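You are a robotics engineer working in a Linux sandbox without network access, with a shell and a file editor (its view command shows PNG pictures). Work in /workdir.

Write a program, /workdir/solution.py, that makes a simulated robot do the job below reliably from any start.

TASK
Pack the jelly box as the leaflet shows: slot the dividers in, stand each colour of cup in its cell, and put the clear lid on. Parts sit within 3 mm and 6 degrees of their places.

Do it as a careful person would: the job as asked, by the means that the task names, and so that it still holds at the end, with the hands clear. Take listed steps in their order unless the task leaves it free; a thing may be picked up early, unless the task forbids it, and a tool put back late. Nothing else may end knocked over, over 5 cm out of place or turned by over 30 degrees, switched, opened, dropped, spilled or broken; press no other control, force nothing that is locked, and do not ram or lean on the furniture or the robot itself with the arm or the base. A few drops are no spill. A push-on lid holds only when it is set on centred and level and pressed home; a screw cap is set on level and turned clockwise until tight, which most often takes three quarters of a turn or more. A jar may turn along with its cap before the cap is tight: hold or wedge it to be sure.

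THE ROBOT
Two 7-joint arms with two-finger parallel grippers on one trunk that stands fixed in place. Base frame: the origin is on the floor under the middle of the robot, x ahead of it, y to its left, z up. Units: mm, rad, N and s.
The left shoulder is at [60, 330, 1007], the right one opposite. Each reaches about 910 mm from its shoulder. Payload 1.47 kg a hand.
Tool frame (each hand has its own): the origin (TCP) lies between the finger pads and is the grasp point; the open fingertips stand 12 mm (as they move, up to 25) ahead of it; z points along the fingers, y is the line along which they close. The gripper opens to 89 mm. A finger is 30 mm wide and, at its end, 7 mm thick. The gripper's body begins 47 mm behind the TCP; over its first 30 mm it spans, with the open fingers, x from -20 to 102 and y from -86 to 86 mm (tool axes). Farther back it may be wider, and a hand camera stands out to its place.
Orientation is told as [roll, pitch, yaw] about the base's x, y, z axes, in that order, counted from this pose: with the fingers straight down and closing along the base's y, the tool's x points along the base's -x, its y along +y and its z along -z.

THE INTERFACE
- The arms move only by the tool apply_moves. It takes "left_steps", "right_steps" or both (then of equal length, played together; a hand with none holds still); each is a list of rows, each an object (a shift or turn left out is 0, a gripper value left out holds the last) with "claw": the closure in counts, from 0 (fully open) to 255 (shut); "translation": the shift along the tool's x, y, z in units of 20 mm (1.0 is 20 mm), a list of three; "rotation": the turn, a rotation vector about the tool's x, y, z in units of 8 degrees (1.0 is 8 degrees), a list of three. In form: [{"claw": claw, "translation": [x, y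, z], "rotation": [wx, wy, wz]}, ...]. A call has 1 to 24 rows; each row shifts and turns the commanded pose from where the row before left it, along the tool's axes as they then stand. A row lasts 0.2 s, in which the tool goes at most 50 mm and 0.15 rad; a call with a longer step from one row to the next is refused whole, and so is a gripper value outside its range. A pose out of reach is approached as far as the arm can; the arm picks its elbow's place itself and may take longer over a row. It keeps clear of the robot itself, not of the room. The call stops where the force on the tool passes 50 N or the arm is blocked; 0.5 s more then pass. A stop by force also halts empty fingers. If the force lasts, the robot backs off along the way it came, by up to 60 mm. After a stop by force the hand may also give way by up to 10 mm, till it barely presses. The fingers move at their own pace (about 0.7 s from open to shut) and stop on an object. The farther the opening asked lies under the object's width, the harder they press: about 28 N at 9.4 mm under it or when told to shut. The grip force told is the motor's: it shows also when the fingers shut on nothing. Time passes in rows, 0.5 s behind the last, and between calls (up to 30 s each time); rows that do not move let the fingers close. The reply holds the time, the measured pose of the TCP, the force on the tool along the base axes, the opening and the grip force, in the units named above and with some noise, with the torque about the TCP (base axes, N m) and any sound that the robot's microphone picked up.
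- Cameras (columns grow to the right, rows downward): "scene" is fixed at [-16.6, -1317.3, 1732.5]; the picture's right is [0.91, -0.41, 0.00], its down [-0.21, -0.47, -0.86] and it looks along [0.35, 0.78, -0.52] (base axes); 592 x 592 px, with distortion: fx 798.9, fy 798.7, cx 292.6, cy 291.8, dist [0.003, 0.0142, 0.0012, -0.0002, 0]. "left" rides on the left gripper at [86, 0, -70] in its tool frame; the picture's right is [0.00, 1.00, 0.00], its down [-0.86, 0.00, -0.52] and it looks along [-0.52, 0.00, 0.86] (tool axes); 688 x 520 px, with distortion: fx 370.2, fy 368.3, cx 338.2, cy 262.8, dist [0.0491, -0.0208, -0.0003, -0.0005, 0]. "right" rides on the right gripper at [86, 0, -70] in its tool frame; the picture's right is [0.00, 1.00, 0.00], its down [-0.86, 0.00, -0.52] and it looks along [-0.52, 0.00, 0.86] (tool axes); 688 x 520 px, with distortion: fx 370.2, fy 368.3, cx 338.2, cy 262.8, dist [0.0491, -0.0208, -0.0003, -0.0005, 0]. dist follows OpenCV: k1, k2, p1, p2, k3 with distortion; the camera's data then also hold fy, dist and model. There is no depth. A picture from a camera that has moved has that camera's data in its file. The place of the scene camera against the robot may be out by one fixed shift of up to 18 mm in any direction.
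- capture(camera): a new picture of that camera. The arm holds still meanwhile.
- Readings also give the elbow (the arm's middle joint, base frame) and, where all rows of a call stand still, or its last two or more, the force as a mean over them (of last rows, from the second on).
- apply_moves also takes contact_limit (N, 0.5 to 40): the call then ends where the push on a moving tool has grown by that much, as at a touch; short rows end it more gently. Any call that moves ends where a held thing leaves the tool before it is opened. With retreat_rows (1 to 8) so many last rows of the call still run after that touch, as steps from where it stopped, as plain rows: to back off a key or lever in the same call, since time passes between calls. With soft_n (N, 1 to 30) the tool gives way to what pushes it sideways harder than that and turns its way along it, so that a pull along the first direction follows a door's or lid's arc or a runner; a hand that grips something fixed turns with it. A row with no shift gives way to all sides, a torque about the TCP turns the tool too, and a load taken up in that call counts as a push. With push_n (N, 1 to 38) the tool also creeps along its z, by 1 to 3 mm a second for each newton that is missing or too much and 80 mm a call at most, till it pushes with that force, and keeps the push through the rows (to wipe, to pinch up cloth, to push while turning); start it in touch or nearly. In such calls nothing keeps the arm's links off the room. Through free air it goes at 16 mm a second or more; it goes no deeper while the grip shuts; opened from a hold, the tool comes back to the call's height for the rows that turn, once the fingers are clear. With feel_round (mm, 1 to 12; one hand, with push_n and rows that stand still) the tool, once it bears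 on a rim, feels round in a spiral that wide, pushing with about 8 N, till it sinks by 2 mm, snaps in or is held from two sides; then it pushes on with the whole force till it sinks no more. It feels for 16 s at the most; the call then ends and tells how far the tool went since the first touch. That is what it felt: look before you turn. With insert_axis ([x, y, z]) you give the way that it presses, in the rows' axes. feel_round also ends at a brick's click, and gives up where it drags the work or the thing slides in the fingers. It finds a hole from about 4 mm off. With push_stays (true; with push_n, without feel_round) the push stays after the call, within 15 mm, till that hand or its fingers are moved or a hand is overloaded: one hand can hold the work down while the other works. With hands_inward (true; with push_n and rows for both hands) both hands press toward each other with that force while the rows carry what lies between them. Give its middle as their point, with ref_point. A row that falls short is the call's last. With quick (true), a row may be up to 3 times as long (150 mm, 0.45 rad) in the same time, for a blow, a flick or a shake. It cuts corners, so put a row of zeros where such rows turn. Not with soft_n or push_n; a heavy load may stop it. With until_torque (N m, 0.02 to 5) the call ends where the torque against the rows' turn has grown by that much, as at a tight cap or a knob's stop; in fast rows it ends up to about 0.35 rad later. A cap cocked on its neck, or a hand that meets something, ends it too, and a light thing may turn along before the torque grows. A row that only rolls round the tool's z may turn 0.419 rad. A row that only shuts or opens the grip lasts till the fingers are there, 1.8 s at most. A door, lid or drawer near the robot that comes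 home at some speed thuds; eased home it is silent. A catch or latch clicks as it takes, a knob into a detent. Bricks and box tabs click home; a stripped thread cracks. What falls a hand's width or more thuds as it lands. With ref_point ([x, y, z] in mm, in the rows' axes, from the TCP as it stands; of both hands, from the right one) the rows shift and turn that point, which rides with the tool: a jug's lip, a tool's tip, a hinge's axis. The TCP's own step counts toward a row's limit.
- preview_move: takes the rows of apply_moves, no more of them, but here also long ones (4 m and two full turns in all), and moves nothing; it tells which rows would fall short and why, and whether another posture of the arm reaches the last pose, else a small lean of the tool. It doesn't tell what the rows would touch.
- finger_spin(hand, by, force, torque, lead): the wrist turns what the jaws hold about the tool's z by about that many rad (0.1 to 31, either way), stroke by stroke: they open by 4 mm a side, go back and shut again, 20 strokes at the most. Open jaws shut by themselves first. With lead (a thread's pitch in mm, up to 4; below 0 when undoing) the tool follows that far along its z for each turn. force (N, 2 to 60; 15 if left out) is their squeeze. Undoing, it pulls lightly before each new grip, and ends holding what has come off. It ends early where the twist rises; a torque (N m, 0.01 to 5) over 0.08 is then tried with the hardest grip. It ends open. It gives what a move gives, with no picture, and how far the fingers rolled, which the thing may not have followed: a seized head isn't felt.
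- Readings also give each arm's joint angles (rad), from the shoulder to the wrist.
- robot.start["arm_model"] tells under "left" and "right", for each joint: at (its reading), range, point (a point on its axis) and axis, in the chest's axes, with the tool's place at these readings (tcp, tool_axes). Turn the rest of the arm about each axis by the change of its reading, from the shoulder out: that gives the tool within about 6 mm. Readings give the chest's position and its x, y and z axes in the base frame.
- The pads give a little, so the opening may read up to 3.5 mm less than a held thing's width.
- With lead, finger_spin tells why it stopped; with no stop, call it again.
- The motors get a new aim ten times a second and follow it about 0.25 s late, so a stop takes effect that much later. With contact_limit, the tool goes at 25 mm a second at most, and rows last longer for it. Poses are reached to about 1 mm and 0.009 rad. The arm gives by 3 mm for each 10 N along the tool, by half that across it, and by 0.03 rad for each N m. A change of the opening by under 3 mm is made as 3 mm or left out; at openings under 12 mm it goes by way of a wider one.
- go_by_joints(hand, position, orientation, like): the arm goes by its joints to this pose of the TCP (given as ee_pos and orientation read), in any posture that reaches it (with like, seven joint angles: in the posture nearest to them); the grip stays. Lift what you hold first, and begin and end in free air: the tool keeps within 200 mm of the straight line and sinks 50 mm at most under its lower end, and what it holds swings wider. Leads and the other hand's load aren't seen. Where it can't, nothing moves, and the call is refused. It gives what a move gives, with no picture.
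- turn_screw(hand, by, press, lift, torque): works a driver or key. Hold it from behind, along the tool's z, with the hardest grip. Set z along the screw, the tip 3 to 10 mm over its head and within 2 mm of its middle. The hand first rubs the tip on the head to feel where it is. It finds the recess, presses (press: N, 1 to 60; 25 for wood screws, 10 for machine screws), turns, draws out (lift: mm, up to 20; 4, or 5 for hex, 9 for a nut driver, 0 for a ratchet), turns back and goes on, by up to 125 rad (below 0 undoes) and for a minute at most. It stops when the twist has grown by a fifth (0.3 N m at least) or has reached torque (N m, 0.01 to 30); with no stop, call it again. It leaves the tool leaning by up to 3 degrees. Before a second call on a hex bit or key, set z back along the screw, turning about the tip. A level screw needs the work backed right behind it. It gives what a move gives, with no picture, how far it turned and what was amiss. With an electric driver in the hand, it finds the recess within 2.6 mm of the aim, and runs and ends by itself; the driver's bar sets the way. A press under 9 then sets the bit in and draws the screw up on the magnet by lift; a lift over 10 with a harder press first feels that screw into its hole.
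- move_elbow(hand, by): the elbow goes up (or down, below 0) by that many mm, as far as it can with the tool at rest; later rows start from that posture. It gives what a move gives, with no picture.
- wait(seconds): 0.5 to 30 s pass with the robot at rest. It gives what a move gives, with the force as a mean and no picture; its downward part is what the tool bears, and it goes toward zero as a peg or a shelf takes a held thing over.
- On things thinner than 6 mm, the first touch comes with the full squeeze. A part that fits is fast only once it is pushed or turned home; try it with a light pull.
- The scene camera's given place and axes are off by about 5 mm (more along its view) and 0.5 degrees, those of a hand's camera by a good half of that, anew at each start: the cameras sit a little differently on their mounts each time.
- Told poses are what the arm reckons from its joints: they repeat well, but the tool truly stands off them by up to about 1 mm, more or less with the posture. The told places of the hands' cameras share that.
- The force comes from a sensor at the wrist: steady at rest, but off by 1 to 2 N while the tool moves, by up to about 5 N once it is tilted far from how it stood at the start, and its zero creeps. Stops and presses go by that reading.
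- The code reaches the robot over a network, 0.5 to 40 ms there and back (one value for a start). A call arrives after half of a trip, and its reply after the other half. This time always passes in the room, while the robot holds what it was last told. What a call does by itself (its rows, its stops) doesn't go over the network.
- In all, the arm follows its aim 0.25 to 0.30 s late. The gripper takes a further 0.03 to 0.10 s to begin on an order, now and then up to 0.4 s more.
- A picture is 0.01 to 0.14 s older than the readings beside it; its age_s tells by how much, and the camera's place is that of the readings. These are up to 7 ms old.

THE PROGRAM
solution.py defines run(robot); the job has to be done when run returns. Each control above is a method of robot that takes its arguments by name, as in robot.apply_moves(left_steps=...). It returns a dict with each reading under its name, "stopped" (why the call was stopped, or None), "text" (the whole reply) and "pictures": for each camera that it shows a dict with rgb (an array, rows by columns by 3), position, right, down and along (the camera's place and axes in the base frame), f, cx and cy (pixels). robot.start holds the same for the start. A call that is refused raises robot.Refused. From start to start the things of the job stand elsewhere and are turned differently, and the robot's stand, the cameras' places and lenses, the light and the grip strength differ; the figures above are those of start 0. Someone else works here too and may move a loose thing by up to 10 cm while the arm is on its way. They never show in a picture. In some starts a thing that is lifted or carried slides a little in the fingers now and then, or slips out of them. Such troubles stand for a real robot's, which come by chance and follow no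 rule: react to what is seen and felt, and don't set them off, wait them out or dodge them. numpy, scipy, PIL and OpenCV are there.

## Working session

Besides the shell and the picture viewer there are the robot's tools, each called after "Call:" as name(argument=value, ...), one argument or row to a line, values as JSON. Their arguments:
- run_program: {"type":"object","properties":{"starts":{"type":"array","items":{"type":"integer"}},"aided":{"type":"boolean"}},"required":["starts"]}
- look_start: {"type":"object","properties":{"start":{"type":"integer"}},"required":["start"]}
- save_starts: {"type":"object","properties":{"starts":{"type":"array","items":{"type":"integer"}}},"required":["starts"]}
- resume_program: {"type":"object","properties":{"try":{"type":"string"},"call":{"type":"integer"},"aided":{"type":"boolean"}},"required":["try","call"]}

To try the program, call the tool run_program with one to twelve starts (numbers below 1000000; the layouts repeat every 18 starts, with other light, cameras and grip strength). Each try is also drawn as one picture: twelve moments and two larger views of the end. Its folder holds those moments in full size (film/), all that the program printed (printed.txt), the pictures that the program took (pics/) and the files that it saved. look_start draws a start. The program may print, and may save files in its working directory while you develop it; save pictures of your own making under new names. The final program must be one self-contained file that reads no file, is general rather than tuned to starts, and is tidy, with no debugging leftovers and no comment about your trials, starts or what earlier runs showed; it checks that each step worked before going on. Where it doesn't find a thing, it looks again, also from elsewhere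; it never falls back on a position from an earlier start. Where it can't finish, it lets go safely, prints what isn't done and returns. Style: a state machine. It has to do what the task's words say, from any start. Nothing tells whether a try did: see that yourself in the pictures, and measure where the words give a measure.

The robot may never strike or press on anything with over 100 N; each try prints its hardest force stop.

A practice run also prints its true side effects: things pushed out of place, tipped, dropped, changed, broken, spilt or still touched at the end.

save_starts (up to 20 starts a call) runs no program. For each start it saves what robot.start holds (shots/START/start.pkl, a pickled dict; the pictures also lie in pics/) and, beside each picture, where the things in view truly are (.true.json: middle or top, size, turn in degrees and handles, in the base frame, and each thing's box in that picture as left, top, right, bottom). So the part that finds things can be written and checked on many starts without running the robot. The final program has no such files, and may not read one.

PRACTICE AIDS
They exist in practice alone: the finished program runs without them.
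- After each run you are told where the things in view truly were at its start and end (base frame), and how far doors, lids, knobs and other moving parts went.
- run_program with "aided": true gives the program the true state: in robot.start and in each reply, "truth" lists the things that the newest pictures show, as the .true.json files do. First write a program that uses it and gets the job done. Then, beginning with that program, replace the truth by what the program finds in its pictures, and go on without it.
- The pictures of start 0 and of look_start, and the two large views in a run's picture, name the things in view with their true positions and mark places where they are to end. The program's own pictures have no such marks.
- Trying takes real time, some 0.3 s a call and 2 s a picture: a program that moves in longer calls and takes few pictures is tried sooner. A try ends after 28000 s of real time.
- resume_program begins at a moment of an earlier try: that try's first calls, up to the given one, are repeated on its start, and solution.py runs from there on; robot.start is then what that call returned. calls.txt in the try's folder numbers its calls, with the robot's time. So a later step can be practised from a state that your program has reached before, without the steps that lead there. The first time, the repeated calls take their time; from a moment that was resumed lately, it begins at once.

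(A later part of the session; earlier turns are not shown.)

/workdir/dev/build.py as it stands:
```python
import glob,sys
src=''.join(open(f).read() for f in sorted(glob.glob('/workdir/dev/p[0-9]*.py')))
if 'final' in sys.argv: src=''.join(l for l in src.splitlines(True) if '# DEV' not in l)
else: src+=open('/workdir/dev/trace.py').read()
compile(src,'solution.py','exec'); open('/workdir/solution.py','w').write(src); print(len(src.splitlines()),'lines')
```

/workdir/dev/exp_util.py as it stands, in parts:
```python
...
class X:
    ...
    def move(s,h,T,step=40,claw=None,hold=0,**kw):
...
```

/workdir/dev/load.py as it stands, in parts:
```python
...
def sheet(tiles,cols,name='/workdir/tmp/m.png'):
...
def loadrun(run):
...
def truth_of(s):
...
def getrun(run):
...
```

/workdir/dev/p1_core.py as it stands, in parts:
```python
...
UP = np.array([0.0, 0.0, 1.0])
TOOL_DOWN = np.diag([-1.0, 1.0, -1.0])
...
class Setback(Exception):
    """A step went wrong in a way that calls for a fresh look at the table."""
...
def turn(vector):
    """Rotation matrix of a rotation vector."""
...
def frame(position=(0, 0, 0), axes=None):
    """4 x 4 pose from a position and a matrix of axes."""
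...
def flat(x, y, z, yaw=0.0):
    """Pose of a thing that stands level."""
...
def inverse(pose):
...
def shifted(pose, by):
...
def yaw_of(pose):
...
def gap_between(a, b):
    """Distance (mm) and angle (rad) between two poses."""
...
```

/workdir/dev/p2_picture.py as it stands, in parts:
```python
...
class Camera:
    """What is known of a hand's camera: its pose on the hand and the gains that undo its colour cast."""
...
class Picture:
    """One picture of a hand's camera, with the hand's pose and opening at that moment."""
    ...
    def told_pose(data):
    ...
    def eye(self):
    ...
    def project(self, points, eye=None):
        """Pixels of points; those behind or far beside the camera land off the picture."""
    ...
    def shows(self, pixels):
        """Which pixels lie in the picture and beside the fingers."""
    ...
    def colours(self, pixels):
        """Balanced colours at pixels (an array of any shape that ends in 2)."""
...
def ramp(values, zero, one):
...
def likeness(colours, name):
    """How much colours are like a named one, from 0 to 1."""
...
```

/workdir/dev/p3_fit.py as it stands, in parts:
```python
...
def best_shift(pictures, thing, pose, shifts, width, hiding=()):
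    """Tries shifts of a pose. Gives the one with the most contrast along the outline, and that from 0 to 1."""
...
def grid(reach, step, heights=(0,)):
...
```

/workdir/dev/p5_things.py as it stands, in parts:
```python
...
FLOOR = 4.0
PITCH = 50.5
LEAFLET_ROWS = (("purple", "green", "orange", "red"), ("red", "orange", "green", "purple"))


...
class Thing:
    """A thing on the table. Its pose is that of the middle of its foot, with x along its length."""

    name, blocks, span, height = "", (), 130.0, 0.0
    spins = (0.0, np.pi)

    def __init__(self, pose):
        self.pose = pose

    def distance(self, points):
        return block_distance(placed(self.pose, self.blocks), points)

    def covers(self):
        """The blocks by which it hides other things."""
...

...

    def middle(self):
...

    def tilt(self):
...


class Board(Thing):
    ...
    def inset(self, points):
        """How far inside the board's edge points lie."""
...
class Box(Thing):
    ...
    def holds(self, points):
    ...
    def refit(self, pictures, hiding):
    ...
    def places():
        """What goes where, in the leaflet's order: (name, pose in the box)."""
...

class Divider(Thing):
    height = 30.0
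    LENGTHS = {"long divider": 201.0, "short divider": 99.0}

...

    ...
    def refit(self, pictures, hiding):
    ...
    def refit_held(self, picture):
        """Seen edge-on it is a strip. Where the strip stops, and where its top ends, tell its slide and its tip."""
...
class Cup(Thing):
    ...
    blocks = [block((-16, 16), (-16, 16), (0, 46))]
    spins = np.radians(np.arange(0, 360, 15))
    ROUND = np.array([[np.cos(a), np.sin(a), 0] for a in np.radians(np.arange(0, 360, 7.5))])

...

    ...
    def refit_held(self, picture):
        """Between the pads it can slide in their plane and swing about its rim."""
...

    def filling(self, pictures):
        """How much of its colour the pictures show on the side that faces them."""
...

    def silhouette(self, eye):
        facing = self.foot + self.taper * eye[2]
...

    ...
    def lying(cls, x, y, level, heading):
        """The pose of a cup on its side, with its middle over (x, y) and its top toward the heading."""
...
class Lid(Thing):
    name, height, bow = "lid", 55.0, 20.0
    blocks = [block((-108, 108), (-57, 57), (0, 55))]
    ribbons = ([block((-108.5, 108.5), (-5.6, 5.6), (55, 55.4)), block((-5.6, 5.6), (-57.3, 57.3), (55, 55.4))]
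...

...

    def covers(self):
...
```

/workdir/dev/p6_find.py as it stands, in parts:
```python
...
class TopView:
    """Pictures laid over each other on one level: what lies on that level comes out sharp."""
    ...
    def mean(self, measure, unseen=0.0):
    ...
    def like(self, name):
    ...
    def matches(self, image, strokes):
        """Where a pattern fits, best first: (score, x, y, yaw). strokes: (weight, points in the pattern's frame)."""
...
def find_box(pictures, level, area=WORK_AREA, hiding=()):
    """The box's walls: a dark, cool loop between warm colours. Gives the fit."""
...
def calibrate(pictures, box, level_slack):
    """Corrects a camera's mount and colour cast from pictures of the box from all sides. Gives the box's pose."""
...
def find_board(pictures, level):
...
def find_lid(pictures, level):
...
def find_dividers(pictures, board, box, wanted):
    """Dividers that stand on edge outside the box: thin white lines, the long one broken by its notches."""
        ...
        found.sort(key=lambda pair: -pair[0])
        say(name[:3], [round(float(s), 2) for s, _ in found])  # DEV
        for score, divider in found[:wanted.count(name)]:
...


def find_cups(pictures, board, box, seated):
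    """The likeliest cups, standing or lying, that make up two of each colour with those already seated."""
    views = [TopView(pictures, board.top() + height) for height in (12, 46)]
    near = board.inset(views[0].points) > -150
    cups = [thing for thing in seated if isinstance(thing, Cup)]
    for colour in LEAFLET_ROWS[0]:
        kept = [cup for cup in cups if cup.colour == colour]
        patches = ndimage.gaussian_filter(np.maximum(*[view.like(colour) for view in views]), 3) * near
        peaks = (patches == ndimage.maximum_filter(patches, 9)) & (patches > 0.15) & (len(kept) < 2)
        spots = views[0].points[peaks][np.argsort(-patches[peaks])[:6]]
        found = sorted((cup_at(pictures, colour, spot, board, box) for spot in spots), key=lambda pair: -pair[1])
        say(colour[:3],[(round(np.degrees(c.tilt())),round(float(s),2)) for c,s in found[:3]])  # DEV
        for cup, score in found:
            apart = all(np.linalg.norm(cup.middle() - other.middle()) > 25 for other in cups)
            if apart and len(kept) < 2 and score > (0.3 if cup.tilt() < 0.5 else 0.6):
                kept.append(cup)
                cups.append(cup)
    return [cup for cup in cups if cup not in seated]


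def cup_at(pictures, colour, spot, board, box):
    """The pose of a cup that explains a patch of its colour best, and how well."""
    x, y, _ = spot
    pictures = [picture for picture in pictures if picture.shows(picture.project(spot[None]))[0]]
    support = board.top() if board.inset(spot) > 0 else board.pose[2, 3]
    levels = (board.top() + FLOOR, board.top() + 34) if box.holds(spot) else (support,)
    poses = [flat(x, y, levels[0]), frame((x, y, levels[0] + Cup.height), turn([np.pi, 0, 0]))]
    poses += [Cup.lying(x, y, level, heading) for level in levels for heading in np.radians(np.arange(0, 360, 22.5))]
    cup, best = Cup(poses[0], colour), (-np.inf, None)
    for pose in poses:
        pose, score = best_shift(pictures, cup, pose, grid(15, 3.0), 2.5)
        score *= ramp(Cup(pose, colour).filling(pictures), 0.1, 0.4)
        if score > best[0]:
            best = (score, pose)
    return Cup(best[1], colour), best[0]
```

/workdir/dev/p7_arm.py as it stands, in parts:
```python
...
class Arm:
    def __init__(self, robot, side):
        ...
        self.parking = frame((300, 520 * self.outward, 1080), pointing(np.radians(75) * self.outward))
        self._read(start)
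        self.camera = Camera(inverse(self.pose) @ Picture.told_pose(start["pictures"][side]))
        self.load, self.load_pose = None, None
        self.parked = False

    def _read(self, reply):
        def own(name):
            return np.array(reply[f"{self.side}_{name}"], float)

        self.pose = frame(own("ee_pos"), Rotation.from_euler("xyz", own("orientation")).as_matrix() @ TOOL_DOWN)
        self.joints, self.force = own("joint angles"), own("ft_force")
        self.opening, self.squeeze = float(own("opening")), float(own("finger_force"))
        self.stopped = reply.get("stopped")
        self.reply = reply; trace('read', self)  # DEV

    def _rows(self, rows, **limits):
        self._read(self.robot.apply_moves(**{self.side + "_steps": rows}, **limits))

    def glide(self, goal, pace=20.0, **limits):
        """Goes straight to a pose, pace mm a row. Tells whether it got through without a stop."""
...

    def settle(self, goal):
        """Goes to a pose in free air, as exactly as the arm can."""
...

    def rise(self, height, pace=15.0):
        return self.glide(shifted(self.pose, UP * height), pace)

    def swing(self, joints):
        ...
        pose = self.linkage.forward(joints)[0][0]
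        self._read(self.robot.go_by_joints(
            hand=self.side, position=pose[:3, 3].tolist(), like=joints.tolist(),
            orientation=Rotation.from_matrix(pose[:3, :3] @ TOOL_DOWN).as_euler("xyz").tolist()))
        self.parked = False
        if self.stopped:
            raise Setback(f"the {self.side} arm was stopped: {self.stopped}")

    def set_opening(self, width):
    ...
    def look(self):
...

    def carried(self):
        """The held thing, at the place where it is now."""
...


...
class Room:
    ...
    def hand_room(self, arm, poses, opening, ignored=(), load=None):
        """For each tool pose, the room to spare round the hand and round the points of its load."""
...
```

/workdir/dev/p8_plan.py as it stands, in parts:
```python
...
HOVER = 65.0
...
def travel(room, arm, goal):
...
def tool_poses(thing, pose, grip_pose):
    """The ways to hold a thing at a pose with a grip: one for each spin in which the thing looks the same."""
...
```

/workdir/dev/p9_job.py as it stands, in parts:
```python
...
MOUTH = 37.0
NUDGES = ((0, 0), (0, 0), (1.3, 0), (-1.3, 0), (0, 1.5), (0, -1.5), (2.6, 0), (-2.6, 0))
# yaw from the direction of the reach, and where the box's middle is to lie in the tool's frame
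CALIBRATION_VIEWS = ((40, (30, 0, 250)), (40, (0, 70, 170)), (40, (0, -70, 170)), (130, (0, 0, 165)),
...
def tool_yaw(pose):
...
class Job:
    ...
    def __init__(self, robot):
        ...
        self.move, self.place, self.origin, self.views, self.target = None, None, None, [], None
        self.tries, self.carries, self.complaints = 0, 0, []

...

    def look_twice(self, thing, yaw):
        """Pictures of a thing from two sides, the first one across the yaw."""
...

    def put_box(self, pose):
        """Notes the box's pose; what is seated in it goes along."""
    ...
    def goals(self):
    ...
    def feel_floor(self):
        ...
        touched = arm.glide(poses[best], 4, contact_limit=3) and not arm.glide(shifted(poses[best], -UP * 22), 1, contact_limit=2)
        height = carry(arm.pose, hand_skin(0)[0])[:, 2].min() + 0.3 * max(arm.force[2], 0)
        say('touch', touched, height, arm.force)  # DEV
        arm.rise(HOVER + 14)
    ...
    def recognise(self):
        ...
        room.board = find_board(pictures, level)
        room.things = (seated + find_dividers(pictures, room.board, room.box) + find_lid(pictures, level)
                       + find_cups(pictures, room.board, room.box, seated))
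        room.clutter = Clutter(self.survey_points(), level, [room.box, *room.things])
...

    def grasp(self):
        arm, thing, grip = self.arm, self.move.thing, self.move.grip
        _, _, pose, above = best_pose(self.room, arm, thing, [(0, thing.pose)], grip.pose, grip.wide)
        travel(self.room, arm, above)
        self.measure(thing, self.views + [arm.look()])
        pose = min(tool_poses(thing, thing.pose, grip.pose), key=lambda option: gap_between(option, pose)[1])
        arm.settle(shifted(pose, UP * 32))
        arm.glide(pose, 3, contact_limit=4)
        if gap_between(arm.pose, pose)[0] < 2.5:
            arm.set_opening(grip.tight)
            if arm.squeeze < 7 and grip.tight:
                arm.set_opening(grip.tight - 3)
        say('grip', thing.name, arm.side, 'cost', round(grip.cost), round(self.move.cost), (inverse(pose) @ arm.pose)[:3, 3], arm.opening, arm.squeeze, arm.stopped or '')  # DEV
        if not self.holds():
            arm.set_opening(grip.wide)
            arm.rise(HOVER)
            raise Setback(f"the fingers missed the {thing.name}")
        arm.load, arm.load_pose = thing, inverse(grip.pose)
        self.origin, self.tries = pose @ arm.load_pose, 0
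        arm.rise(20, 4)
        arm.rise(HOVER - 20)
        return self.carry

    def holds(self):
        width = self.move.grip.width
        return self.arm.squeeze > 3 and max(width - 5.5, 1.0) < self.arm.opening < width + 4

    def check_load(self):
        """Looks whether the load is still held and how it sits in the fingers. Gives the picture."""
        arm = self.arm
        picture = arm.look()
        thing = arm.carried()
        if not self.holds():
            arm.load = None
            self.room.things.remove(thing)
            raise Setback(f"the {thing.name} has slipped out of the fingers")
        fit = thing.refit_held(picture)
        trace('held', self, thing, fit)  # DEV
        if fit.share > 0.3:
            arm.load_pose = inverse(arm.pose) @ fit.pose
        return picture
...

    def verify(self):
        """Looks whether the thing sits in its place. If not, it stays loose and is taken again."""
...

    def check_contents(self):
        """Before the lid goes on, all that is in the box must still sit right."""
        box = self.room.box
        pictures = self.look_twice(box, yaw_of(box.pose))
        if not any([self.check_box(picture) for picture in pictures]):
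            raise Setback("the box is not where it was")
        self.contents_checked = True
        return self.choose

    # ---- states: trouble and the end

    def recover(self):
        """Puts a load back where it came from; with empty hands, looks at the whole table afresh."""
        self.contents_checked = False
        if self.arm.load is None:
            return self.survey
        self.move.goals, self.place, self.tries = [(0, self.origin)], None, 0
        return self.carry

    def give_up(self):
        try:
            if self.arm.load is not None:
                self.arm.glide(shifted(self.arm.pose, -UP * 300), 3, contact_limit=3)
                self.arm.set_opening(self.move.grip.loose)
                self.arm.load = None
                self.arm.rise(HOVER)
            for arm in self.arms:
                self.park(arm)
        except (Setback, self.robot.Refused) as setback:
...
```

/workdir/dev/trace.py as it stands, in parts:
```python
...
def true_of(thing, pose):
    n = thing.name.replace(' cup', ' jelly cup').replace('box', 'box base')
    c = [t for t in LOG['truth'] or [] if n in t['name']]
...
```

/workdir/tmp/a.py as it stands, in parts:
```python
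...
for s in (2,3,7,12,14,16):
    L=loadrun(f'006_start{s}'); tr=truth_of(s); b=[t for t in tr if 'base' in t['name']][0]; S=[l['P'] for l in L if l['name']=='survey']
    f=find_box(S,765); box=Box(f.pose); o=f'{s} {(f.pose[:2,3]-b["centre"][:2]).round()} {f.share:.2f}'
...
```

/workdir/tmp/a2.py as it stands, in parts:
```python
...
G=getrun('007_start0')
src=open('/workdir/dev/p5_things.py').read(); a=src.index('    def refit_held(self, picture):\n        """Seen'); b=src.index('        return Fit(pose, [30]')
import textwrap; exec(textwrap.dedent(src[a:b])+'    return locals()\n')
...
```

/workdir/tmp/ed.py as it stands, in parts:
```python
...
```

View /workdir/tmp/m.png

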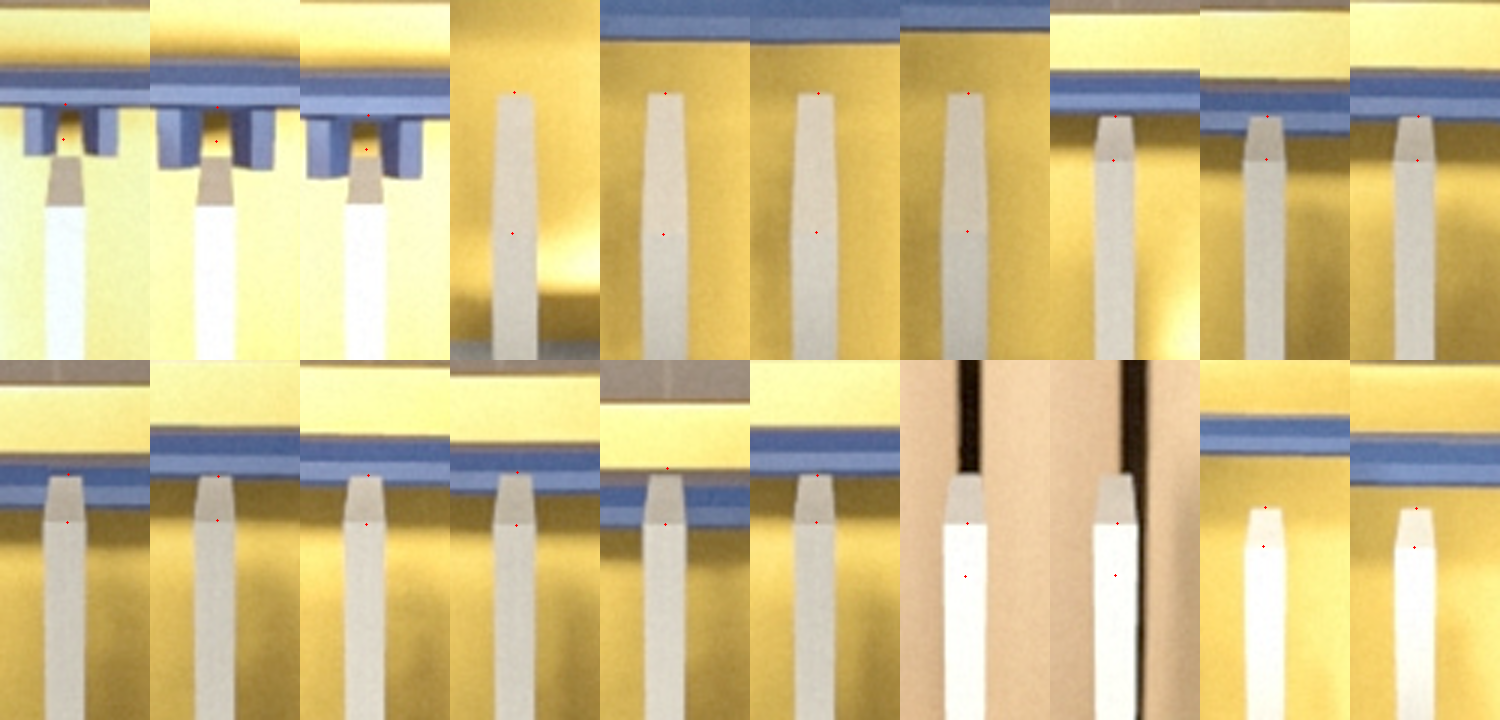

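```bash
cd /workdir && python3 - <<'E'
exec(open('/workdir/tmp/ed.py').read())
sub('p5_things.py','''    """A thing on the table. Its pose is that of the middle of its foot, with x along its length."""

    name, blocks, span, height = "", (), 130.0, 0.0
    spins = (0.0, np.pi)
''','''    """A thing on the table. Its pose is that of the middle of its foot, with x along its length.

    spins: the turns in which it looks the same.
    legs: it is lowered in legs, each down to a height over its seat (mm) and with a limit to the force (N).
    aside: how far beside its goal it is held to be looked at.
    dodge: how far it is shifted toward the spot on which it has caught."""

    name, blocks, span, height = "", (), 130.0, 0.0
    spins, aside, dodge = (0.0, np.pi), 0.0, -1.0
    legs = ((37, 3), (32, 3), (28, 3), (20, 3), (5, 8), (-9, 5))
''')
sub('p5_things.py','''class Divider(Thing):
    height = 30.0
''','''class Divider(Thing):
    height, aside = 30.0, 15.0
''')
sub('p5_things.py','''    spins = np.radians(np.arange(0, 360, 15))
''','''    spins, legs = np.radians(np.arange(0, 360, 15)), ((20, 3), (5, 3), (-9, 2.5))
''')
sub('p5_things.py','''    name, height, bow = "lid", 55.0, 20.0
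''','''    name, height, bow, dodge = "lid", 55.0, 20.0, 1.5
''')
sub('p7_arm.py','''        self.load, self.load_pose = None, None
''','''        self.grip, self.load, self.load_pose = None, None, None
''')
sub('p7_arm.py','''        self.joints, self.force = own("joint angles"), own("ft_force")
''','''        self.joints, self.wrench = own("joint angles"), np.r_[own("ft_force"), 1000 * own("wrist_torque")]
''')
sub('p7_arm.py','''        self.reply = reply; trace('read', self)  # DEV
''','''        self.reply = reply; trace('read', self)  # DEV
        if self.load is not None and not self.holds():
            raise Setback(f"the {self.load.name} has slipped out of the fingers")
''')
sub('p7_arm.py','''        self._read(start)
        self.camera = Camera(inverse(self.pose) @ Picture.told_pose(start["pictures"][side]))
        self.grip, self.load, self.load_pose = None, None, None
        self.parked = False
''','''        self.grip, self.load, self.load_pose = None, None, None
        self.parked = False
        self._read(start)
        self.camera = Camera(inverse(self.pose) @ Picture.told_pose(start["pictures"][side]))
''')
between('p7_arm.py','    def settle(self, goal):','    def rise(self','''    def weigh(self):
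        """The force (N) and the torque (N mm) on the tool at rest."""
        self._rows([{}] * 3)
        return self.wrench

    def lower(self, goal, force, free):
        """Goes down toward a pose. Gives what the tool bears more than in free air where it is held up, or else None."""
        while not self.glide(goal, 2.0 if force < 8 else 3.0, contact_limit=force):
            for _ in range(4):
                self.rise(-0.7)
                borne = self.weigh() - free
                if borne[2] > 0.6 * force:
                    return borne
            if self.pose[2, 3] < goal[2, 3] + 1:
                break
        return None

''')
sub('p7_arm.py','''    def carried(self):''','''    def holds(self):
        return self.squeeze > 3 and max(self.grip.width - 5.5, 1.0) < self.opening < self.grip.width + 4

    def carried(self):''')
sub('p7_arm.py','''        self._read(self.robot.go_by_joints(
            hand=self.side, position=pose[:3, 3].tolist(), like=joints.tolist(),
            orientation=Rotation.from_matrix(pose[:3, :3] @ TOOL_DOWN).as_euler("xyz").tolist()))
        self.parked = False
''','''        self.parked = False
        self._read(self.robot.go_by_joints(
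            hand=self.side, position=pose[:3, 3].tolist(), like=joints.tolist(),
            orientation=Rotation.from_matrix(pose[:3, :3] @ TOOL_DOWN).as_euler("xyz").tolist()))
''')
J='p9_job.py'
sub(J,'NUDGES = ((0, 0), (0, 0), (1.3, 0), (-1.3, 0), (0, 1.5), (0, -1.5), (2.6, 0), (-2.6, 0))\n','')
sub(J,'''        self.tries, self.carries, self.complaints = 0, 0, []''','''        self.nudge, self.tries, self.carries, self.complaints = np.zeros(3), 0, 0, []''')
sub(J,"0.3 * max(arm.force[2], 0)","0.3 * max(arm.wrench[2], 0)")
sub(J,"say('touch', touched, height, arm.force)","say('touch', touched, height, arm.wrench[:3])")
sub(J,'''        room.things = (seated + find_dividers(pictures, room.board, room.box) + find_lid(pictures, level)
''','''        wanted = [name for index, (name, _) in enumerate(Box.places()) if index not in self.seated]
        room.things = (seated + find_dividers(pictures, room.board, room.box, wanted) + find_lid(pictures, level)
''')
between(J,'    def look_twice(self, thing, yaw):','    def put_box','''    def look_twice(self, thing, yaw, height=120):
        """Pictures of a thing from two sides, the first one across the yaw."""
        wishes = dict(spot=(24, 0, height), period=np.pi, ignored=(thing,))
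        first = self.look_at(thing.middle(), yaw=yaw + np.pi / 2, **wishes)
        return [first, self.look_at(thing.middle(), yaw=tool_yaw(first.tool) + np.pi / 2, **wishes)]

''')
between(J,'    def grasp(self):','    def verify(self):','''    def grasp(self):
        arm, thing, grip = self.arm, self.move.thing, self.move.grip
        _, _, pose, above = best_pose(self.room, arm, thing, [(0, thing.pose)], grip.pose, grip.wide)
        travel(self.room, arm, above)
        self.measure(thing, self.views + [arm.look()])
        pose = min(tool_poses(thing, thing.pose, grip.pose), key=lambda option: gap_between(option, pose)[1])
        arm.glide(shifted(pose, UP * 36))
        if arm.glide(shifted(pose, UP * 20), 4, contact_limit=4):
            arm.glide(pose, 3, contact_limit=4)
        miss, arm.grip = (inverse(arm.pose) @ pose)[:3, 3], grip
        if np.linalg.norm(miss) < 2.5:
            arm.set_opening(grip.tight)
            if arm.squeeze < 7 and grip.tight:
                arm.set_opening(grip.tight - 3)
        say('grip', thing.name, arm.side, 'cost', round(grip.cost), round(self.move.cost), miss, arm.opening, arm.squeeze, arm.stopped or '')  # DEV
        if not arm.holds():
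            arm.set_opening(grip.wide)
            arm.rise(HOVER)
            raise Setback(f"the fingers missed the {thing.name}")
        arm.load, arm.load_pose = thing, frame(miss * [1, 0, 1]) @ inverse(grip.pose)
        self.origin, self.nudge, self.tries = pose @ inverse(grip.pose), np.zeros(3), 0
        arm.rise(20, 4)
        arm.rise(HOVER - 20)
        return self.carry

    def check_box(self, picture):
        """Corrects the box's pose from a picture. Tells whether it was still there."""
        fit = self.room.box.refit([picture], self.room.covers(self.room.box))
        trace('fit', self, self.room.box, fit)  # DEV
        if fit.share > 0.35:
            self.put_box(fit.pose)
        return fit.share > 0.35

    def hold_over(self, height):
        """Holds the load over its goal, looks at both and aims anew. Tells whether the box is still there."""
        arm, thing = self.arm, self.move.thing
        arm.glide(shifted(self.target, UP * height + self.target[:3, 1] * thing.aside), 8)
        picture = arm.look()
        fit = arm.carried().refit_held(picture)
        trace('held', self, thing, fit)  # DEV
        if fit.share > 0.3:
            arm.load_pose = inverse(arm.pose) @ fit.pose
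        if self.place is not None and not self.check_box(picture):
            return False
        options = [pose for _, goal in self.goals() for pose in tool_poses(thing, goal, inverse(arm.load_pose))]
        self.target = shifted(min(options, key=lambda pose: np.dot(gap_between(pose, self.target), (1, 100))), self.nudge)
        if self.room.hand_room(arm, self.target[None], self.move.grip.loose, (thing,))[0] < -1:
            raise Setback(f"the {thing.name} can't be set down as it is held")
        return True

    def carry(self):
        arm, thing = self.arm, self.move.thing
        cost, _, self.target, above = best_pose(
            self.room, arm, thing, self.goals(), inverse(arm.load_pose), self.move.grip.loose, (thing,))
        if np.isinf(cost):
            raise Setback(f"the {thing.name} can't be set down as it is held")
        travel(self.room, arm, above)
        return self.align if self.hold_over(HOVER) else self.search_box

    def align(self):
        return self.set_down if self.hold_over(MOUTH) else self.search_box

    def search_box(self):
        box = self.room.box
        self.arm.rise(HOVER - MOUTH)
        pictures = [self.look_at(box.middle(), spot=(30, side * 60, 270)) for side in (-1, 1)]
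        fit = find_box(pictures, box.pose[2, 3], box.pose[:2, 3] + [[-260], [260]], self.arm.carried().covers())
        self.tries += 3
        if fit.share < 0.35 or self.tries > 9:
            raise Setback("the box is not where it was")
        self.put_box(fit.pose)
        return self.carry

    def set_down(self):
        """Lowers the load till it bears. If it catches on the way, the torque tells where, and so which way to shift it."""
        arm, thing, borne = self.arm, self.move.thing, None
        free = arm.weigh()
        for height, force in thing.legs:
            if borne is None:
                borne = arm.lower(shifted(self.target, UP * height), force, free)
                if height > 0: say('leg', height, (arm.pose[:2, 3] - self.target[:2, 3]))  # DEV
        short = arm.pose[2, 3] - self.target[2, 3]
        say('down', round(short, 1), (arm.pose[:2, 3] - self.target[:2, 3]), borne)  # DEV
        if short < 9:
            return self.let_go
        foot = arm.carried().pose[:3, 3] - arm.pose[:3, 3]
        spot = np.cross(UP, borne[3:] - np.cross(foot, borne[:3]))
        self.nudge, self.tries = self.nudge + thing.dodge * spot / np.linalg.norm(spot), self.tries + 1
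        say('caught at', spot / borne[2], 'nudge', self.nudge)  # DEV
        arm.rise(MOUTH - short, 5)
        if self.tries > 9:
            raise Setback(f"the {thing.name} doesn't go in")
        return self.align

    def let_go(self):
        arm = self.arm
        arm.load.pose, arm.load = self.target @ arm.load_pose, None
        arm.set_opening(self.move.grip.loose)
        arm.rise(20, 5)
        arm.rise(HOVER - 20)
        return self.choose if self.place is None else self.verify

''')
between(J,'    def check_contents(self):','    # ---- states: trouble','''    def check_contents(self):
        """Before the lid goes on, all the cups must still sit right."""
        box = self.room.box
        pictures = self.look_twice(box, yaw_of(box.pose), 180)
        if not any([self.check_box(picture) for picture in pictures]):
            raise Setback("the box is not where it was")
        for index in STEPS[2] + STEPS[3]:
            cup = self.seated.pop(index)
            self.measure(cup, pictures)
            if self.is_seated(cup, index, 2.4):
                self.seated[index] = cup
        self.contents_checked = len(self.seated) == STEPS[-1][0]
        return self.choose

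''')
between(J,'    def recover(self):','    def give_up(self):','''    def recover(self):
        """Puts a load back where it came from; with empty hands, looks at the whole table afresh."""
        arm, self.contents_checked = self.arm, False
        if arm.load is not None and not arm.holds():
            self.room.things.remove(arm.load)
            arm.load = None
            arm.rise(max(self.room.floor + 120 - arm.pose[2, 3], 0))
        if arm.load is None:
            return self.survey
        self.move.goals, self.place, self.nudge, self.tries = [(0, self.origin)], None, np.zeros(3), 0
        return self.carry

''')
sub(J,'''                self.arm.glide(shifted(self.arm.pose, -UP * 300), 3, contact_limit=3)
                self.arm.set_opening(self.move.grip.loose)
                self.arm.load = None
''','''                self.arm.load = None
                self.arm.glide(shifted(self.arm.pose, -UP * 300), 3, contact_limit=3)
                self.arm.set_opening(self.move.grip.loose)
''')
E
grep -n "settle\|\.force" dev/p*.py; python3 dev/build.py
cat > tmp/tf.py <<'E'
exec(open('/workdir/dev/load.py').read())
import sys,time
def say(*a): print('  ',*a)
G=getrun('007_start0')
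for e in [e for e in G['events'] if e['kind']=='world'][:2]:
    P=G['P'][0:24] if e['n']<60 else G['P'][e['n']-22:e['n']]
    t=time.time(); board,box=Board(e['board']),Box(e['box'])
    find_dividers(P,board,box,['long divider']+['short divider']*3); t1=time.time(); find_cups(P,board,box,[]); print(t1-t,time.time()-t1)
E
python3 tmp/tf.py
```

```text
1725 lines
   lon [0.73, 0.48, 0.35, 0.31]
   sho [0.93, 0.93, 0.92, 0.88, 0.81, 0.56]
   pur [(0, 0.85), (180, 0.37)]
   gre [(0, 0.89), (0, 0.82), (84, 0.02)]
   ora [(0, 0.66), (0, 0.54), (84, 0.08)]
   red [(0, 0.95), (0, 0.95), (84, 0.55)]
2.7248239517211914 16.793617963790894
   lon [0.23, 0.1, 0.1, 0.09]
   sho [0.91, 0.88, 0.53, 0.49, 0.4, 0.38]
   pur [(180, 0.48), (84, 0.4)]
   gre [(0, 0.91), (180, 0.36), (84, 0.02)]
   ora [(0, 0.66), (0, 0.17), (84, 0.04)]
   red [(0, 1.0), (0, 0.92), (84, 0.46)]
2.3293843269348145 12.26395845413208
```

```bash
cd /workdir && cat > tmp/tf2.py <<'E'
exec(open('/workdir/dev/load.py').read())
G=getrun('007_start0')
np.set_printoptions(precision=2)
for e in [e for e in G['events'] if e['kind']=='world'][:2]:
    P=G['P'][0:24] if e['n']<60 else G['P'][e['n']-22:e['n']]
    for t in truth_of(0):
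        if 'cup' not in t['name']: continue
        col=t['name'].split()[0]; c=np.array(t['centre'],float); cup=Cup(flat(*c[:2],769),col)
        Q=[p for p in P if p.shows(p.project(c[None]))[0]]
        pose,s=best_shift(Q,cup,cup.pose,grid(15,3.0),2.5)
        top=carry(cup.pose,np.vstack([Cup.ROUND[::4]*r+UP*46 for r in (6,14)]))
        print(col,c,len(Q),round(s,2),'side',round(cup.filling(Q),2),np.array([cup.filling([q]) for q in Q[::2]]),'top',np.mean([likeness(q.colours(q.project(top)),col).mean() for q in Q]).round(2))
E
python3 tmp/tf2.py
```

```text
red [507. 169. 792.] 13 0.95 side 0.55 [0.32 0.   0.56 0.07 0.   0.7  0.75] top 0.62
orange [533.  72. 792.] 14 0.74 side 0.33 [0.14 0.   0.27 0.07 0.   0.   0.59] top 0.07
green [689. 328. 792.] 17 0.88 side 0.56 [0.71 0.42 0.71 0.73 0.17 0.53 0.5  0.09 0.61] top 0.8
purple [475.  99. 792.] 12 0.87 side 0.45 [0.15 0.   0.41 0.   0.   0.55] top 0.68
red [480. 286. 792.] 11 0.93 side 0.62 [0.66 0.37 0.   0.   0.   0.73] top 0.65
orange [689. 257. 792.] 16 0.66 side 0.64 [0.7  0.52 0.79 0.36 0.54 0.58 0.4  0.74] top 0.07
green [505.  11. 792.] 10 1.0 side 0.26 [0.06 0.   0.43 0.12 0.  ] top 0.7
purple [495. -72. 792.] 10 0.96 side 0.0 [0. 0. 0. 0. 0.] top 0.72
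red [507. 169. 792.] 9 0.94 side 0.7 [0.1  0.59 0.   0.   0.84] top 0.58
orange [533.  72. 792.] 10 0.96 side 0.16 [0.   0.1  0.27 0.07 0.  ] top 0.11
green [689. 328. 792.] 15 0.89 side 0.54 [0.63 0.65 0.52 0.   0.19 0.63 0.35 0.62] top 0.77
purple [475.  99. 792.] 6 1.0 side 0.21 [0.   0.24 0.  ] top 0.71
red [480. 286. 792.] 6 1.0 side 0.59 [0.37 0.   0.77] top 0.75
orange [689. 257. 792.] 15 0.65 side 0.64 [0.65 0.66 0.73 0.   0.36 0.73 0.58 0.72] top 0.08
green [505.  11. 792.] 9 1.0 side 0.13 [0.   0.   0.01 0.25 0.08] top 0.81
purple [495. -72. 792.] 6 0.84 side 0.0 [0. 0. 0.] top 0.71
```

```bash
cd /workdir && python3 - <<'E'
exec(open('/workdir/tmp/ed.py').read())
between('p5_things.py','    def filling(self, pictures):','    def silhouette(self, eye):','''    def fillings(self, pictures):
        """For each colour of cup, how much of it the pictures show on the cup's side or on its label."""
        outward = np.tile(self.ROUND[::2], (3, 1))
        heights = np.repeat([[8], [18], [28]], len(outward) // 3, axis=0)
        side = outward * (self.foot + self.taper * heights) + UP * heights
        label = outward * heights / 2 + UP * self.height
        shares = []
        for points, normals in ((side, outward), (label, UP)):
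            points, colours = carry(self.pose, points), [np.zeros((8, 3))]
            for picture in pictures:
                sight, pixels = picture.eye[:3, 3] - points, picture.project(points)
                facing = np.sum(sight @ self.pose[:3, :3] * normals, 1) > 0.45 * np.linalg.norm(sight, axis=1)
                colours.append(picture.colours(pixels[facing & picture.shows(pixels)]))
            shares.append([likeness(np.vstack(colours), colour).mean() for colour in COLOURS])
        return dict(zip(COLOURS, np.max(shares, axis=0)))

''')
sub('p5_things.py','''LEAFLET_ROWS = (("purple", "green", "orange", "red"), ("red", "orange", "green", "purple"))
''','''COLOURS = ("purple", "green", "orange", "red")
LEAFLET_ROWS = (COLOURS, COLOURS[::-1])
''')
between('p6_find.py','def find_cups(',None,'''def find_cups(pictures, board, box, seated):
    """Makes up two cups of each colour with those already seated: first standing ones by their labels, then fallen ones."""
    cups = [thing for thing in seated if isinstance(thing, Cup)]

    def missing(colour):
        return sum(cup.colour == colour for cup in cups) < 2

    def apart(point, distance):
        return all(np.linalg.norm(point[:2] - cup.middle()[:2]) > distance for cup in cups)

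    def admit(found, least):
        say([(c.colour[:3], round(np.degrees(c.tilt())), round(float(s), 2)) for s, c in sorted(found, key=lambda p: -p[0])[:10] if s > 0.1])  # DEV
        for score, cup in sorted(found, key=lambda pair: -pair[0]):
            if score > least and missing(cup.colour) and apart(cup.middle(), 20):
                cups.append(cup)

    tops, sides = [TopView(pictures, board.top() + height) for height in (Cup.height, 14)]
    bright = tops.mean(lambda colours: np.log(colours.max(-1) + 12), 5.0)
    spots = [np.array([x, y, board.top()]) for _, x, y, _ in tops.matches(bright, [(1, Cup.ROUND * 15), (-1, Cup.ROUND * 26)])]
    spots = [spot for spot in spots if board.inset(spot) > -150 and apart(spot, 20)][:20]
    admit([standing_cup(pictures, spot, board, box) for spot in spots], 0.45)
    for colour in filter(missing, COLOURS):
        patches = ndimage.gaussian_filter(np.maximum(tops.like(colour), sides.like(colour)), 3)
        peaks = (patches == ndimage.maximum_filter(patches, 9)) & (patches > 0.12) & (board.inset(sides.points) > -150)
        spots = [spot for spot in sides.points[peaks][np.argsort(-patches[peaks])] if apart(spot, 20)][:7]
        admit([fallen_cup(pictures, colour, spot, board, box) for spot in spots], 0.6)
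    return [cup for cup in cups if cup not in seated]


def showing(pictures, spot):
    return [picture for picture in pictures if picture.shows(picture.project(spot[None]))[0]]


def ground_at(spot, board, box):
    """The height on which a thing would lie at a spot."""
    return board.top() + FLOOR * box.holds(spot) if board.inset(spot) > 0 else board.pose[2, 3]


def standing_cup(pictures, spot, board, box):
    """How well a standing cup explains a bright disc, and that cup."""
    pictures, cup = showing(pictures, spot), Cup(flat(*spot[:2], ground_at(spot, board, box)), COLOURS[0])
    cup.pose, _ = best_shift(pictures, cup, cup.pose, grid(6, 2.0), 2.5)
    colour, filling = max(cup.fillings(pictures).items(), key=lambda item: item[1])
    pose, score = best_shift(pictures, Cup(cup.pose, colour), cup.pose, grid(4, 2.0), 2.5)
    return score * ramp(filling, 0.02, 0.12), Cup(pose, colour)


def fallen_cup(pictures, colour, spot, board, box):
    """How well a cup in any other pose explains a patch of its colour, and that cup."""
    x, y, level = *spot[:2], ground_at(spot, board, box)
    levels = (level, level + Divider.height) if box.holds(spot) else (level,)
    poses = [flat(x, y, level), frame((x, y, level + Cup.height), turn([np.pi, 0, 0]))]
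    poses += [Cup.lying(x, y, level, heading) for level in levels for heading in np.radians(np.arange(0, 360, 22.5))]
    pictures, found = showing(pictures, spot), []
    for pose in poses:
        pose, score = best_shift(pictures, Cup(pose, colour), pose, grid(15, 3.0), 2.5)
        found.append((score * ramp(Cup(pose, colour).fillings(pictures)[colour], 0.1, 0.4), Cup(pose, colour)))
    return max(found, key=lambda pair: pair[0])
''')
E
python3 tmp/tf.py; python3 - <<'E'
import pickle
L=pickle.load(open('/workdir/runs/006_start7/log.pkl','rb')); print([(l['name'],l['hand'][0]) for l in L])
E
```

```text
   lon [0.73, 0.48, 0.35, 0.31]
   sho [0.93, 0.93, 0.92, 0.88, 0.81, 0.56]
   [('pur', 0, 0.98), ('gre', 0, 0.97), ('red', 0, 0.95), ('red', 0, 0.95), ('gre', 0, 0.91), ('pur', 0, 0.88), ('ora', 0, 0.73), ('ora', 0, 0.68), ('red', 0, 0.2), ('red', 0, 0.18)]
3.9005677700042725 2.3156301975250244
   lon [0.23, 0.1, 0.1, 0.09]
   sho [0.91, 0.88, 0.53, 0.49, 0.4, 0.38]
   [('gre', 0, 1.0), ('red', 0, 1.0), ('pur', 0, 1.0), ('pur', 0, 0.99), ('ora', 0, 0.97), ('red', 0, 0.94), ('gre', 0, 0.94), ('ora', 0, 0.68), ('red', 0, 0.17), ('ora', 0, 0.14)]
3.5693864822387695 1.9905681610107422
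[('survey', 'r'), ('survey', 'r'), ('survey', 'r'), ('survey', 'r'), ('survey', 'r'), ('survey', 'r'), ('survey', 'r'), ('survey', 'r'), ('box', 'r'), ('box', 'r'), ('box', 'r'), ('box', 'r'), ('box', 'r'), ('box', 'r'), ('box', 'r'), ('survey', 'l'), ('survey', 'l'), ('survey', 'l'), ('survey', 'l'), ('survey', 'l'), ('survey', 'l'), ('survey', 'l'), ('survey', 'l'), ('box', 'l'), ('box', 'l'), ('box', 'l'), ('box', 'l'), ('box', 'l'), ('box', 'l'), ('box', 'l')]
```

```bash
cd /workdir && sed -i 's/say(name\[:3\], \[round(float(s), 2) for s, _ in found\])/say(name[:3], [(round(float(s), 2), *d.pose[:2, 3].astype(int).tolist()) for s, d in found])/' dev/p6_find.py && cat > tmp/tf.py <<'E'
exec(open('/workdir/dev/load.py').read())
import sys,time
def say(*a): print('  ',*a)
def check(things,s):
    T=[t for t in truth_of(s) if any(k in t['name'] for k in ('cup','divider','lid')) and 'holder' not in t['name']]; LOG['truth']=T
    print('  ',len(things),'of',len(T),'worst',sorted([(round(float(min(np.linalg.norm(carry(x.pose,UP*{'lid':39}.get(x.name,x.height/2))-t['centre']) for t in T if x.name.replace(' cup',' jelly cup') in t['name'])),1),x.name,round(np.degrees(x.tilt()))) for x in things])[-3:])
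def finders(P,board,box,s):
    check(find_dividers(P,board,box,['long divider']+['short divider']*3)+find_cups(P,board,box,[])+find_lid(P,box.pose[2,3]),s)
G=getrun('007_start0'); e=[e for e in G['events'] if e['kind']=='world'][0]
finders(G['P'][0:24],Board(e['board']),Box(e['box']),0)
for s in (2,3,7,12,14,16):
    L=loadrun(f'006_start{s}'); print(s)
    tb=[t for t in truth_of(s) if t['name'].startswith('box') or 'base' in t['name']][0]
    box=Box(flat(*tb['centre'][:2],769,np.radians(tb['yaw'])))
    _s=say; say=lambda *a:0
    for h in ('right','left'): box.pose=calibrate([l['P'] for l in L if l['name']=='box' and l['hand']==h],box,0)
    say=_s
    P=[l['P'] for l in L if l['name']=='survey']; finders(P,find_board(P,769),box,s)
E
python3 tmp/tf.py
```

```text
   lon [(0.73, 502, -236), (0.48, 537, -229), (0.35, 501, -183), (0.31, 501, -290)]
   sho [(0.93, 537, -177), (0.93, 537, -177), (0.92, 537, -297), (0.88, 537, -177), (0.81, 573, -238), (0.56, 537, -316)]
   [('pur', 0, 0.98), ('gre', 0, 0.97), ('red', 0, 0.95), ('red', 0, 0.95), ('gre', 0, 0.91), ('pur', 0, 0.88), ('ora', 0, 0.73), ('ora', 0, 0.68), ('red', 0, 0.2), ('red', 0, 0.18)]
   13 of 13 worst [(1.5, 'purple cup', 0), (1.5, 'red cup', 0), (1.9, 'short divider', 0)]
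2
   lon [(0.62, 498, -96), (0.43, 534, -87), (0.33, 498, -41), (0.32, 498, -149)]
   sho [(0.82, 534, -155), (0.75, 535, -35), (0.69, 570, -95), (0.41, 768, 457), (0.2, 450, 239), (0.12, 563, 2)]
   [('red', 0, 0.91), ('pur', 0, 0.78), ('ora', 0, 0.68)]
   [('pur', 0, 0.76)]
   [('gre', 0, 0.96), ('gre', 0, 0.95), ('gre', 0, 0.13), ('gre', 84, 0.11)]
   [('ora', 84, 0.81), ('ora', 84, 0.24), ('ora', 0, 0.18)]
   [('red', 84, 0.92), ('red', 84, 0.54), ('red', 84, 0.5), ('red', 0, 0.33), ('red', 0, 0.23), ('red', 0, 0.12)]
   13 of 13 worst [(3.7, 'red cup', 84), (5.0, 'orange cup', 0), (9.4, 'purple cup', 0)]
3
   lon [(0.78, 398, -195), (0.55, 434, -204), (0.41, 398, -244), (0.33, 399, -142)]
   sho [(1.0, 434, -135), (1.0, 434, -255), (0.96, 470, -195), (0.44, 469, -243), (0.43, 469, -136), (0.19, 422, 133)]
   []
   [('pur', 0, 0.88), ('pur', 0, 0.84)]
   [('gre', 0, 1.0), ('gre', 84, 0.95)]
   [('ora', 0, 0.94), ('ora', 0, 0.91), ('ora', 0, 0.13)]
   [('red', 0, 1.0), ('red', 0, 0.95), ('red', 84, 0.44), ('red', 84, 0.42), ('red', 0, 0.27), ('red', 0, 0.26), ('red', 0, 0.23)]
   13 of 13 worst [(2.0, 'orange cup', 0), (2.2, 'red cup', 0), (2.8, 'purple cup', 0)]
7
   lon [(0.74, 499, -295), (0.52, 535, -304), (0.46, 499, -347), (0.36, 499, -243)]
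   sho [(1.0, 535, -235), (0.99, 535, -235), (0.93, 535, -355), (0.89, 571, -295), (0.45, 766, 259), (0.24, 450, 108)]
   [('red', 0, 1.0), ('red', 0, 0.97), ('gre', 0, 0.96), ('gre', 0, 0.96), ('pur', 0, 0.91), ('ora', 0, 0.81), ('ora', 0, 0.48), ('ora', 0, 0.37), ('red', 0, 0.17)]
   [('pur', 84, 0.86)]
   13 of 13 worst [(2.0, 'orange cup', 0), (2.2, 'green cup', 0), (11.2, 'orange cup', 0)]
12
   lon [(0.86, 548, -295), (0.53, 584, -303), (0.37, 548, -241), (0.36, 548, -348)]
   sho [(1.0, 620, -295), (1.0, 584, -354), (1.0, 584, -235), (1.0, 584, -235), (0.45, 814, 255), (0.33, 814, 281)]
   [('red', 0, 1.0), ('gre', 0, 0.99), ('pur', 0, 0.99), ('pur', 0, 0.98), ('red', 0, 0.95), ('ora', 0, 0.92), ('gre', 0, 0.88), ('ora', 0, 0.76), ('red', 0, 0.16), ('red', 0, 0.14)]
   13 of 13 worst [(1.0, 'red cup', 0), (1.4, 'green cup', 0), (1.4, 'purple cup', 0)]
14
   lon [(0.91, 598, -144), (0.55, 634, -152), (0.35, 598, -90), (0.32, 599, -197)]
   sho [(0.99, 635, -204), (0.98, 634, -84), (0.97, 671, -144), (0.32, 865, 410), (0.23, 658, -235), (0.21, 658, -210)]
   [('ora', 0, 0.19), ('gre', 0, 0.17), ('gre', 0, 0.16), ('red', 0, 0.14), ('gre', 0, 0.11)]
   [('pur', 0, 0.55), ('pur', 0, 0.51)]
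   [('gre', 0, 0.86), ('gre', 84, 0.8), ('gre', 0, 0.13), ('gre', 0, 0.1)]
   [('ora', 0, 0.71), ('ora', 0, 0.52), ('ora', 84, 0.34), ('ora', 0, 0.28)]
   [('red', 0, 1.0), ('red', 0, 0.96), ('red', 84, 0.58), ('red', 84, 0.48), ('red', 84, 0.38), ('red', 0, 0.32), ('red', 84, 0.21)]
   10 of 13 worst [(2.0, 'lid', 1), (2.2, 'green cup', 0), (2.2, 'red cup', 0)]
16
   lon [(0.94, 499, -295), (0.54, 535, -286), (0.46, 499, -346), (0.29, 498, -398)]
   sho [(1.0, 535, -235), (0.96, 570, -295), (0.94, 535, -355), (0.53, 535, -385), (0.41, 764, 255), (0.23, 448, 173)]
   [('red', 0, 1.0), ('red', 0, 1.0), ('ora', 0, 1.0), ('gre', 0, 0.99), ('pur', 0, 0.97), ('ora', 0, 0.92), ('pur', 0, 0.59), ('gre', 0, 0.57), ('red', 0, 0.27), ('red', 0, 0.18)]
   13 of 13 worst [(2.2, 'green cup', 0), (8.1, 'green cup', 0), (12.7, 'purple cup', 0)]
```

```bash
cd /workdir && cat > tmp/prep.py <<'E'
exec(open('/workdir/dev/load.py').read())
say=lambda *a:0
D={}
for s in (2,3,7,12,14,16):
    L=loadrun(f'006_start{s}')
    tb=[t for t in truth_of(s) if t['name'].startswith('box') or 'base' in t['name']][0]
    box=Box(flat(*tb['centre'][:2],769,np.radians(tb['yaw'])))
    for h in ('right','left'): box.pose=calibrate([l['P'] for l in L if l['name']=='box' and l['hand']==h],box,0)
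    S=[l for l in L if l['name']=='survey']; P=[l['P'] for l in S]
    D[s]=dict(cams={l['hand']:(l['P'].camera.mount,l['P'].camera.gains) for l in S},pics=[(l['pic'],l['hand'],l['told'],l['opening']) for l in S],box=box.pose,board=find_board(P,769).pose)
pickle.dump(D,open('/workdir/tmp/sets.pkl','wb'))
E
python3 tmp/prep.py
cat >> dev/load.py <<'E'
def oldsets():
    for s,d in pickle.load(open('/workdir/tmp/sets.pkl','rb')).items():
        C={}
        for h,(m,g) in d['cams'].items(): C[h]=Camera(m); C[h].gains=g
        yield s,[Picture(p,C[h],t,o) for p,h,t,o in d['pics']],Board(d['board']),Box(d['box'])
E
cat > tmp/a1.py <<'E'
exec(open('/workdir/dev/load.py').read())
tiles=[]
for s,P,board,box in oldsets():
    if s not in (3,14,16): continue
    v=TopView(P,815); rgb=np.dstack([v.mean(lambda c:c[:,k]) for k in (2,1,0)]).clip(0,255).astype(np.uint8)
    b=v.mean(lambda c:np.log(c.max(-1)+12),5.0)
    tiles+=[cv2.resize(x[40:230,60:400],None,fx=2.5,fy=2.5) for x in (rgb,np.dstack([((b-4)*150).clip(0,255).astype(np.uint8)]*3))]
sheet(tiles,2)
E
python3 tmp/a1.py
```

```text
(no output)
```

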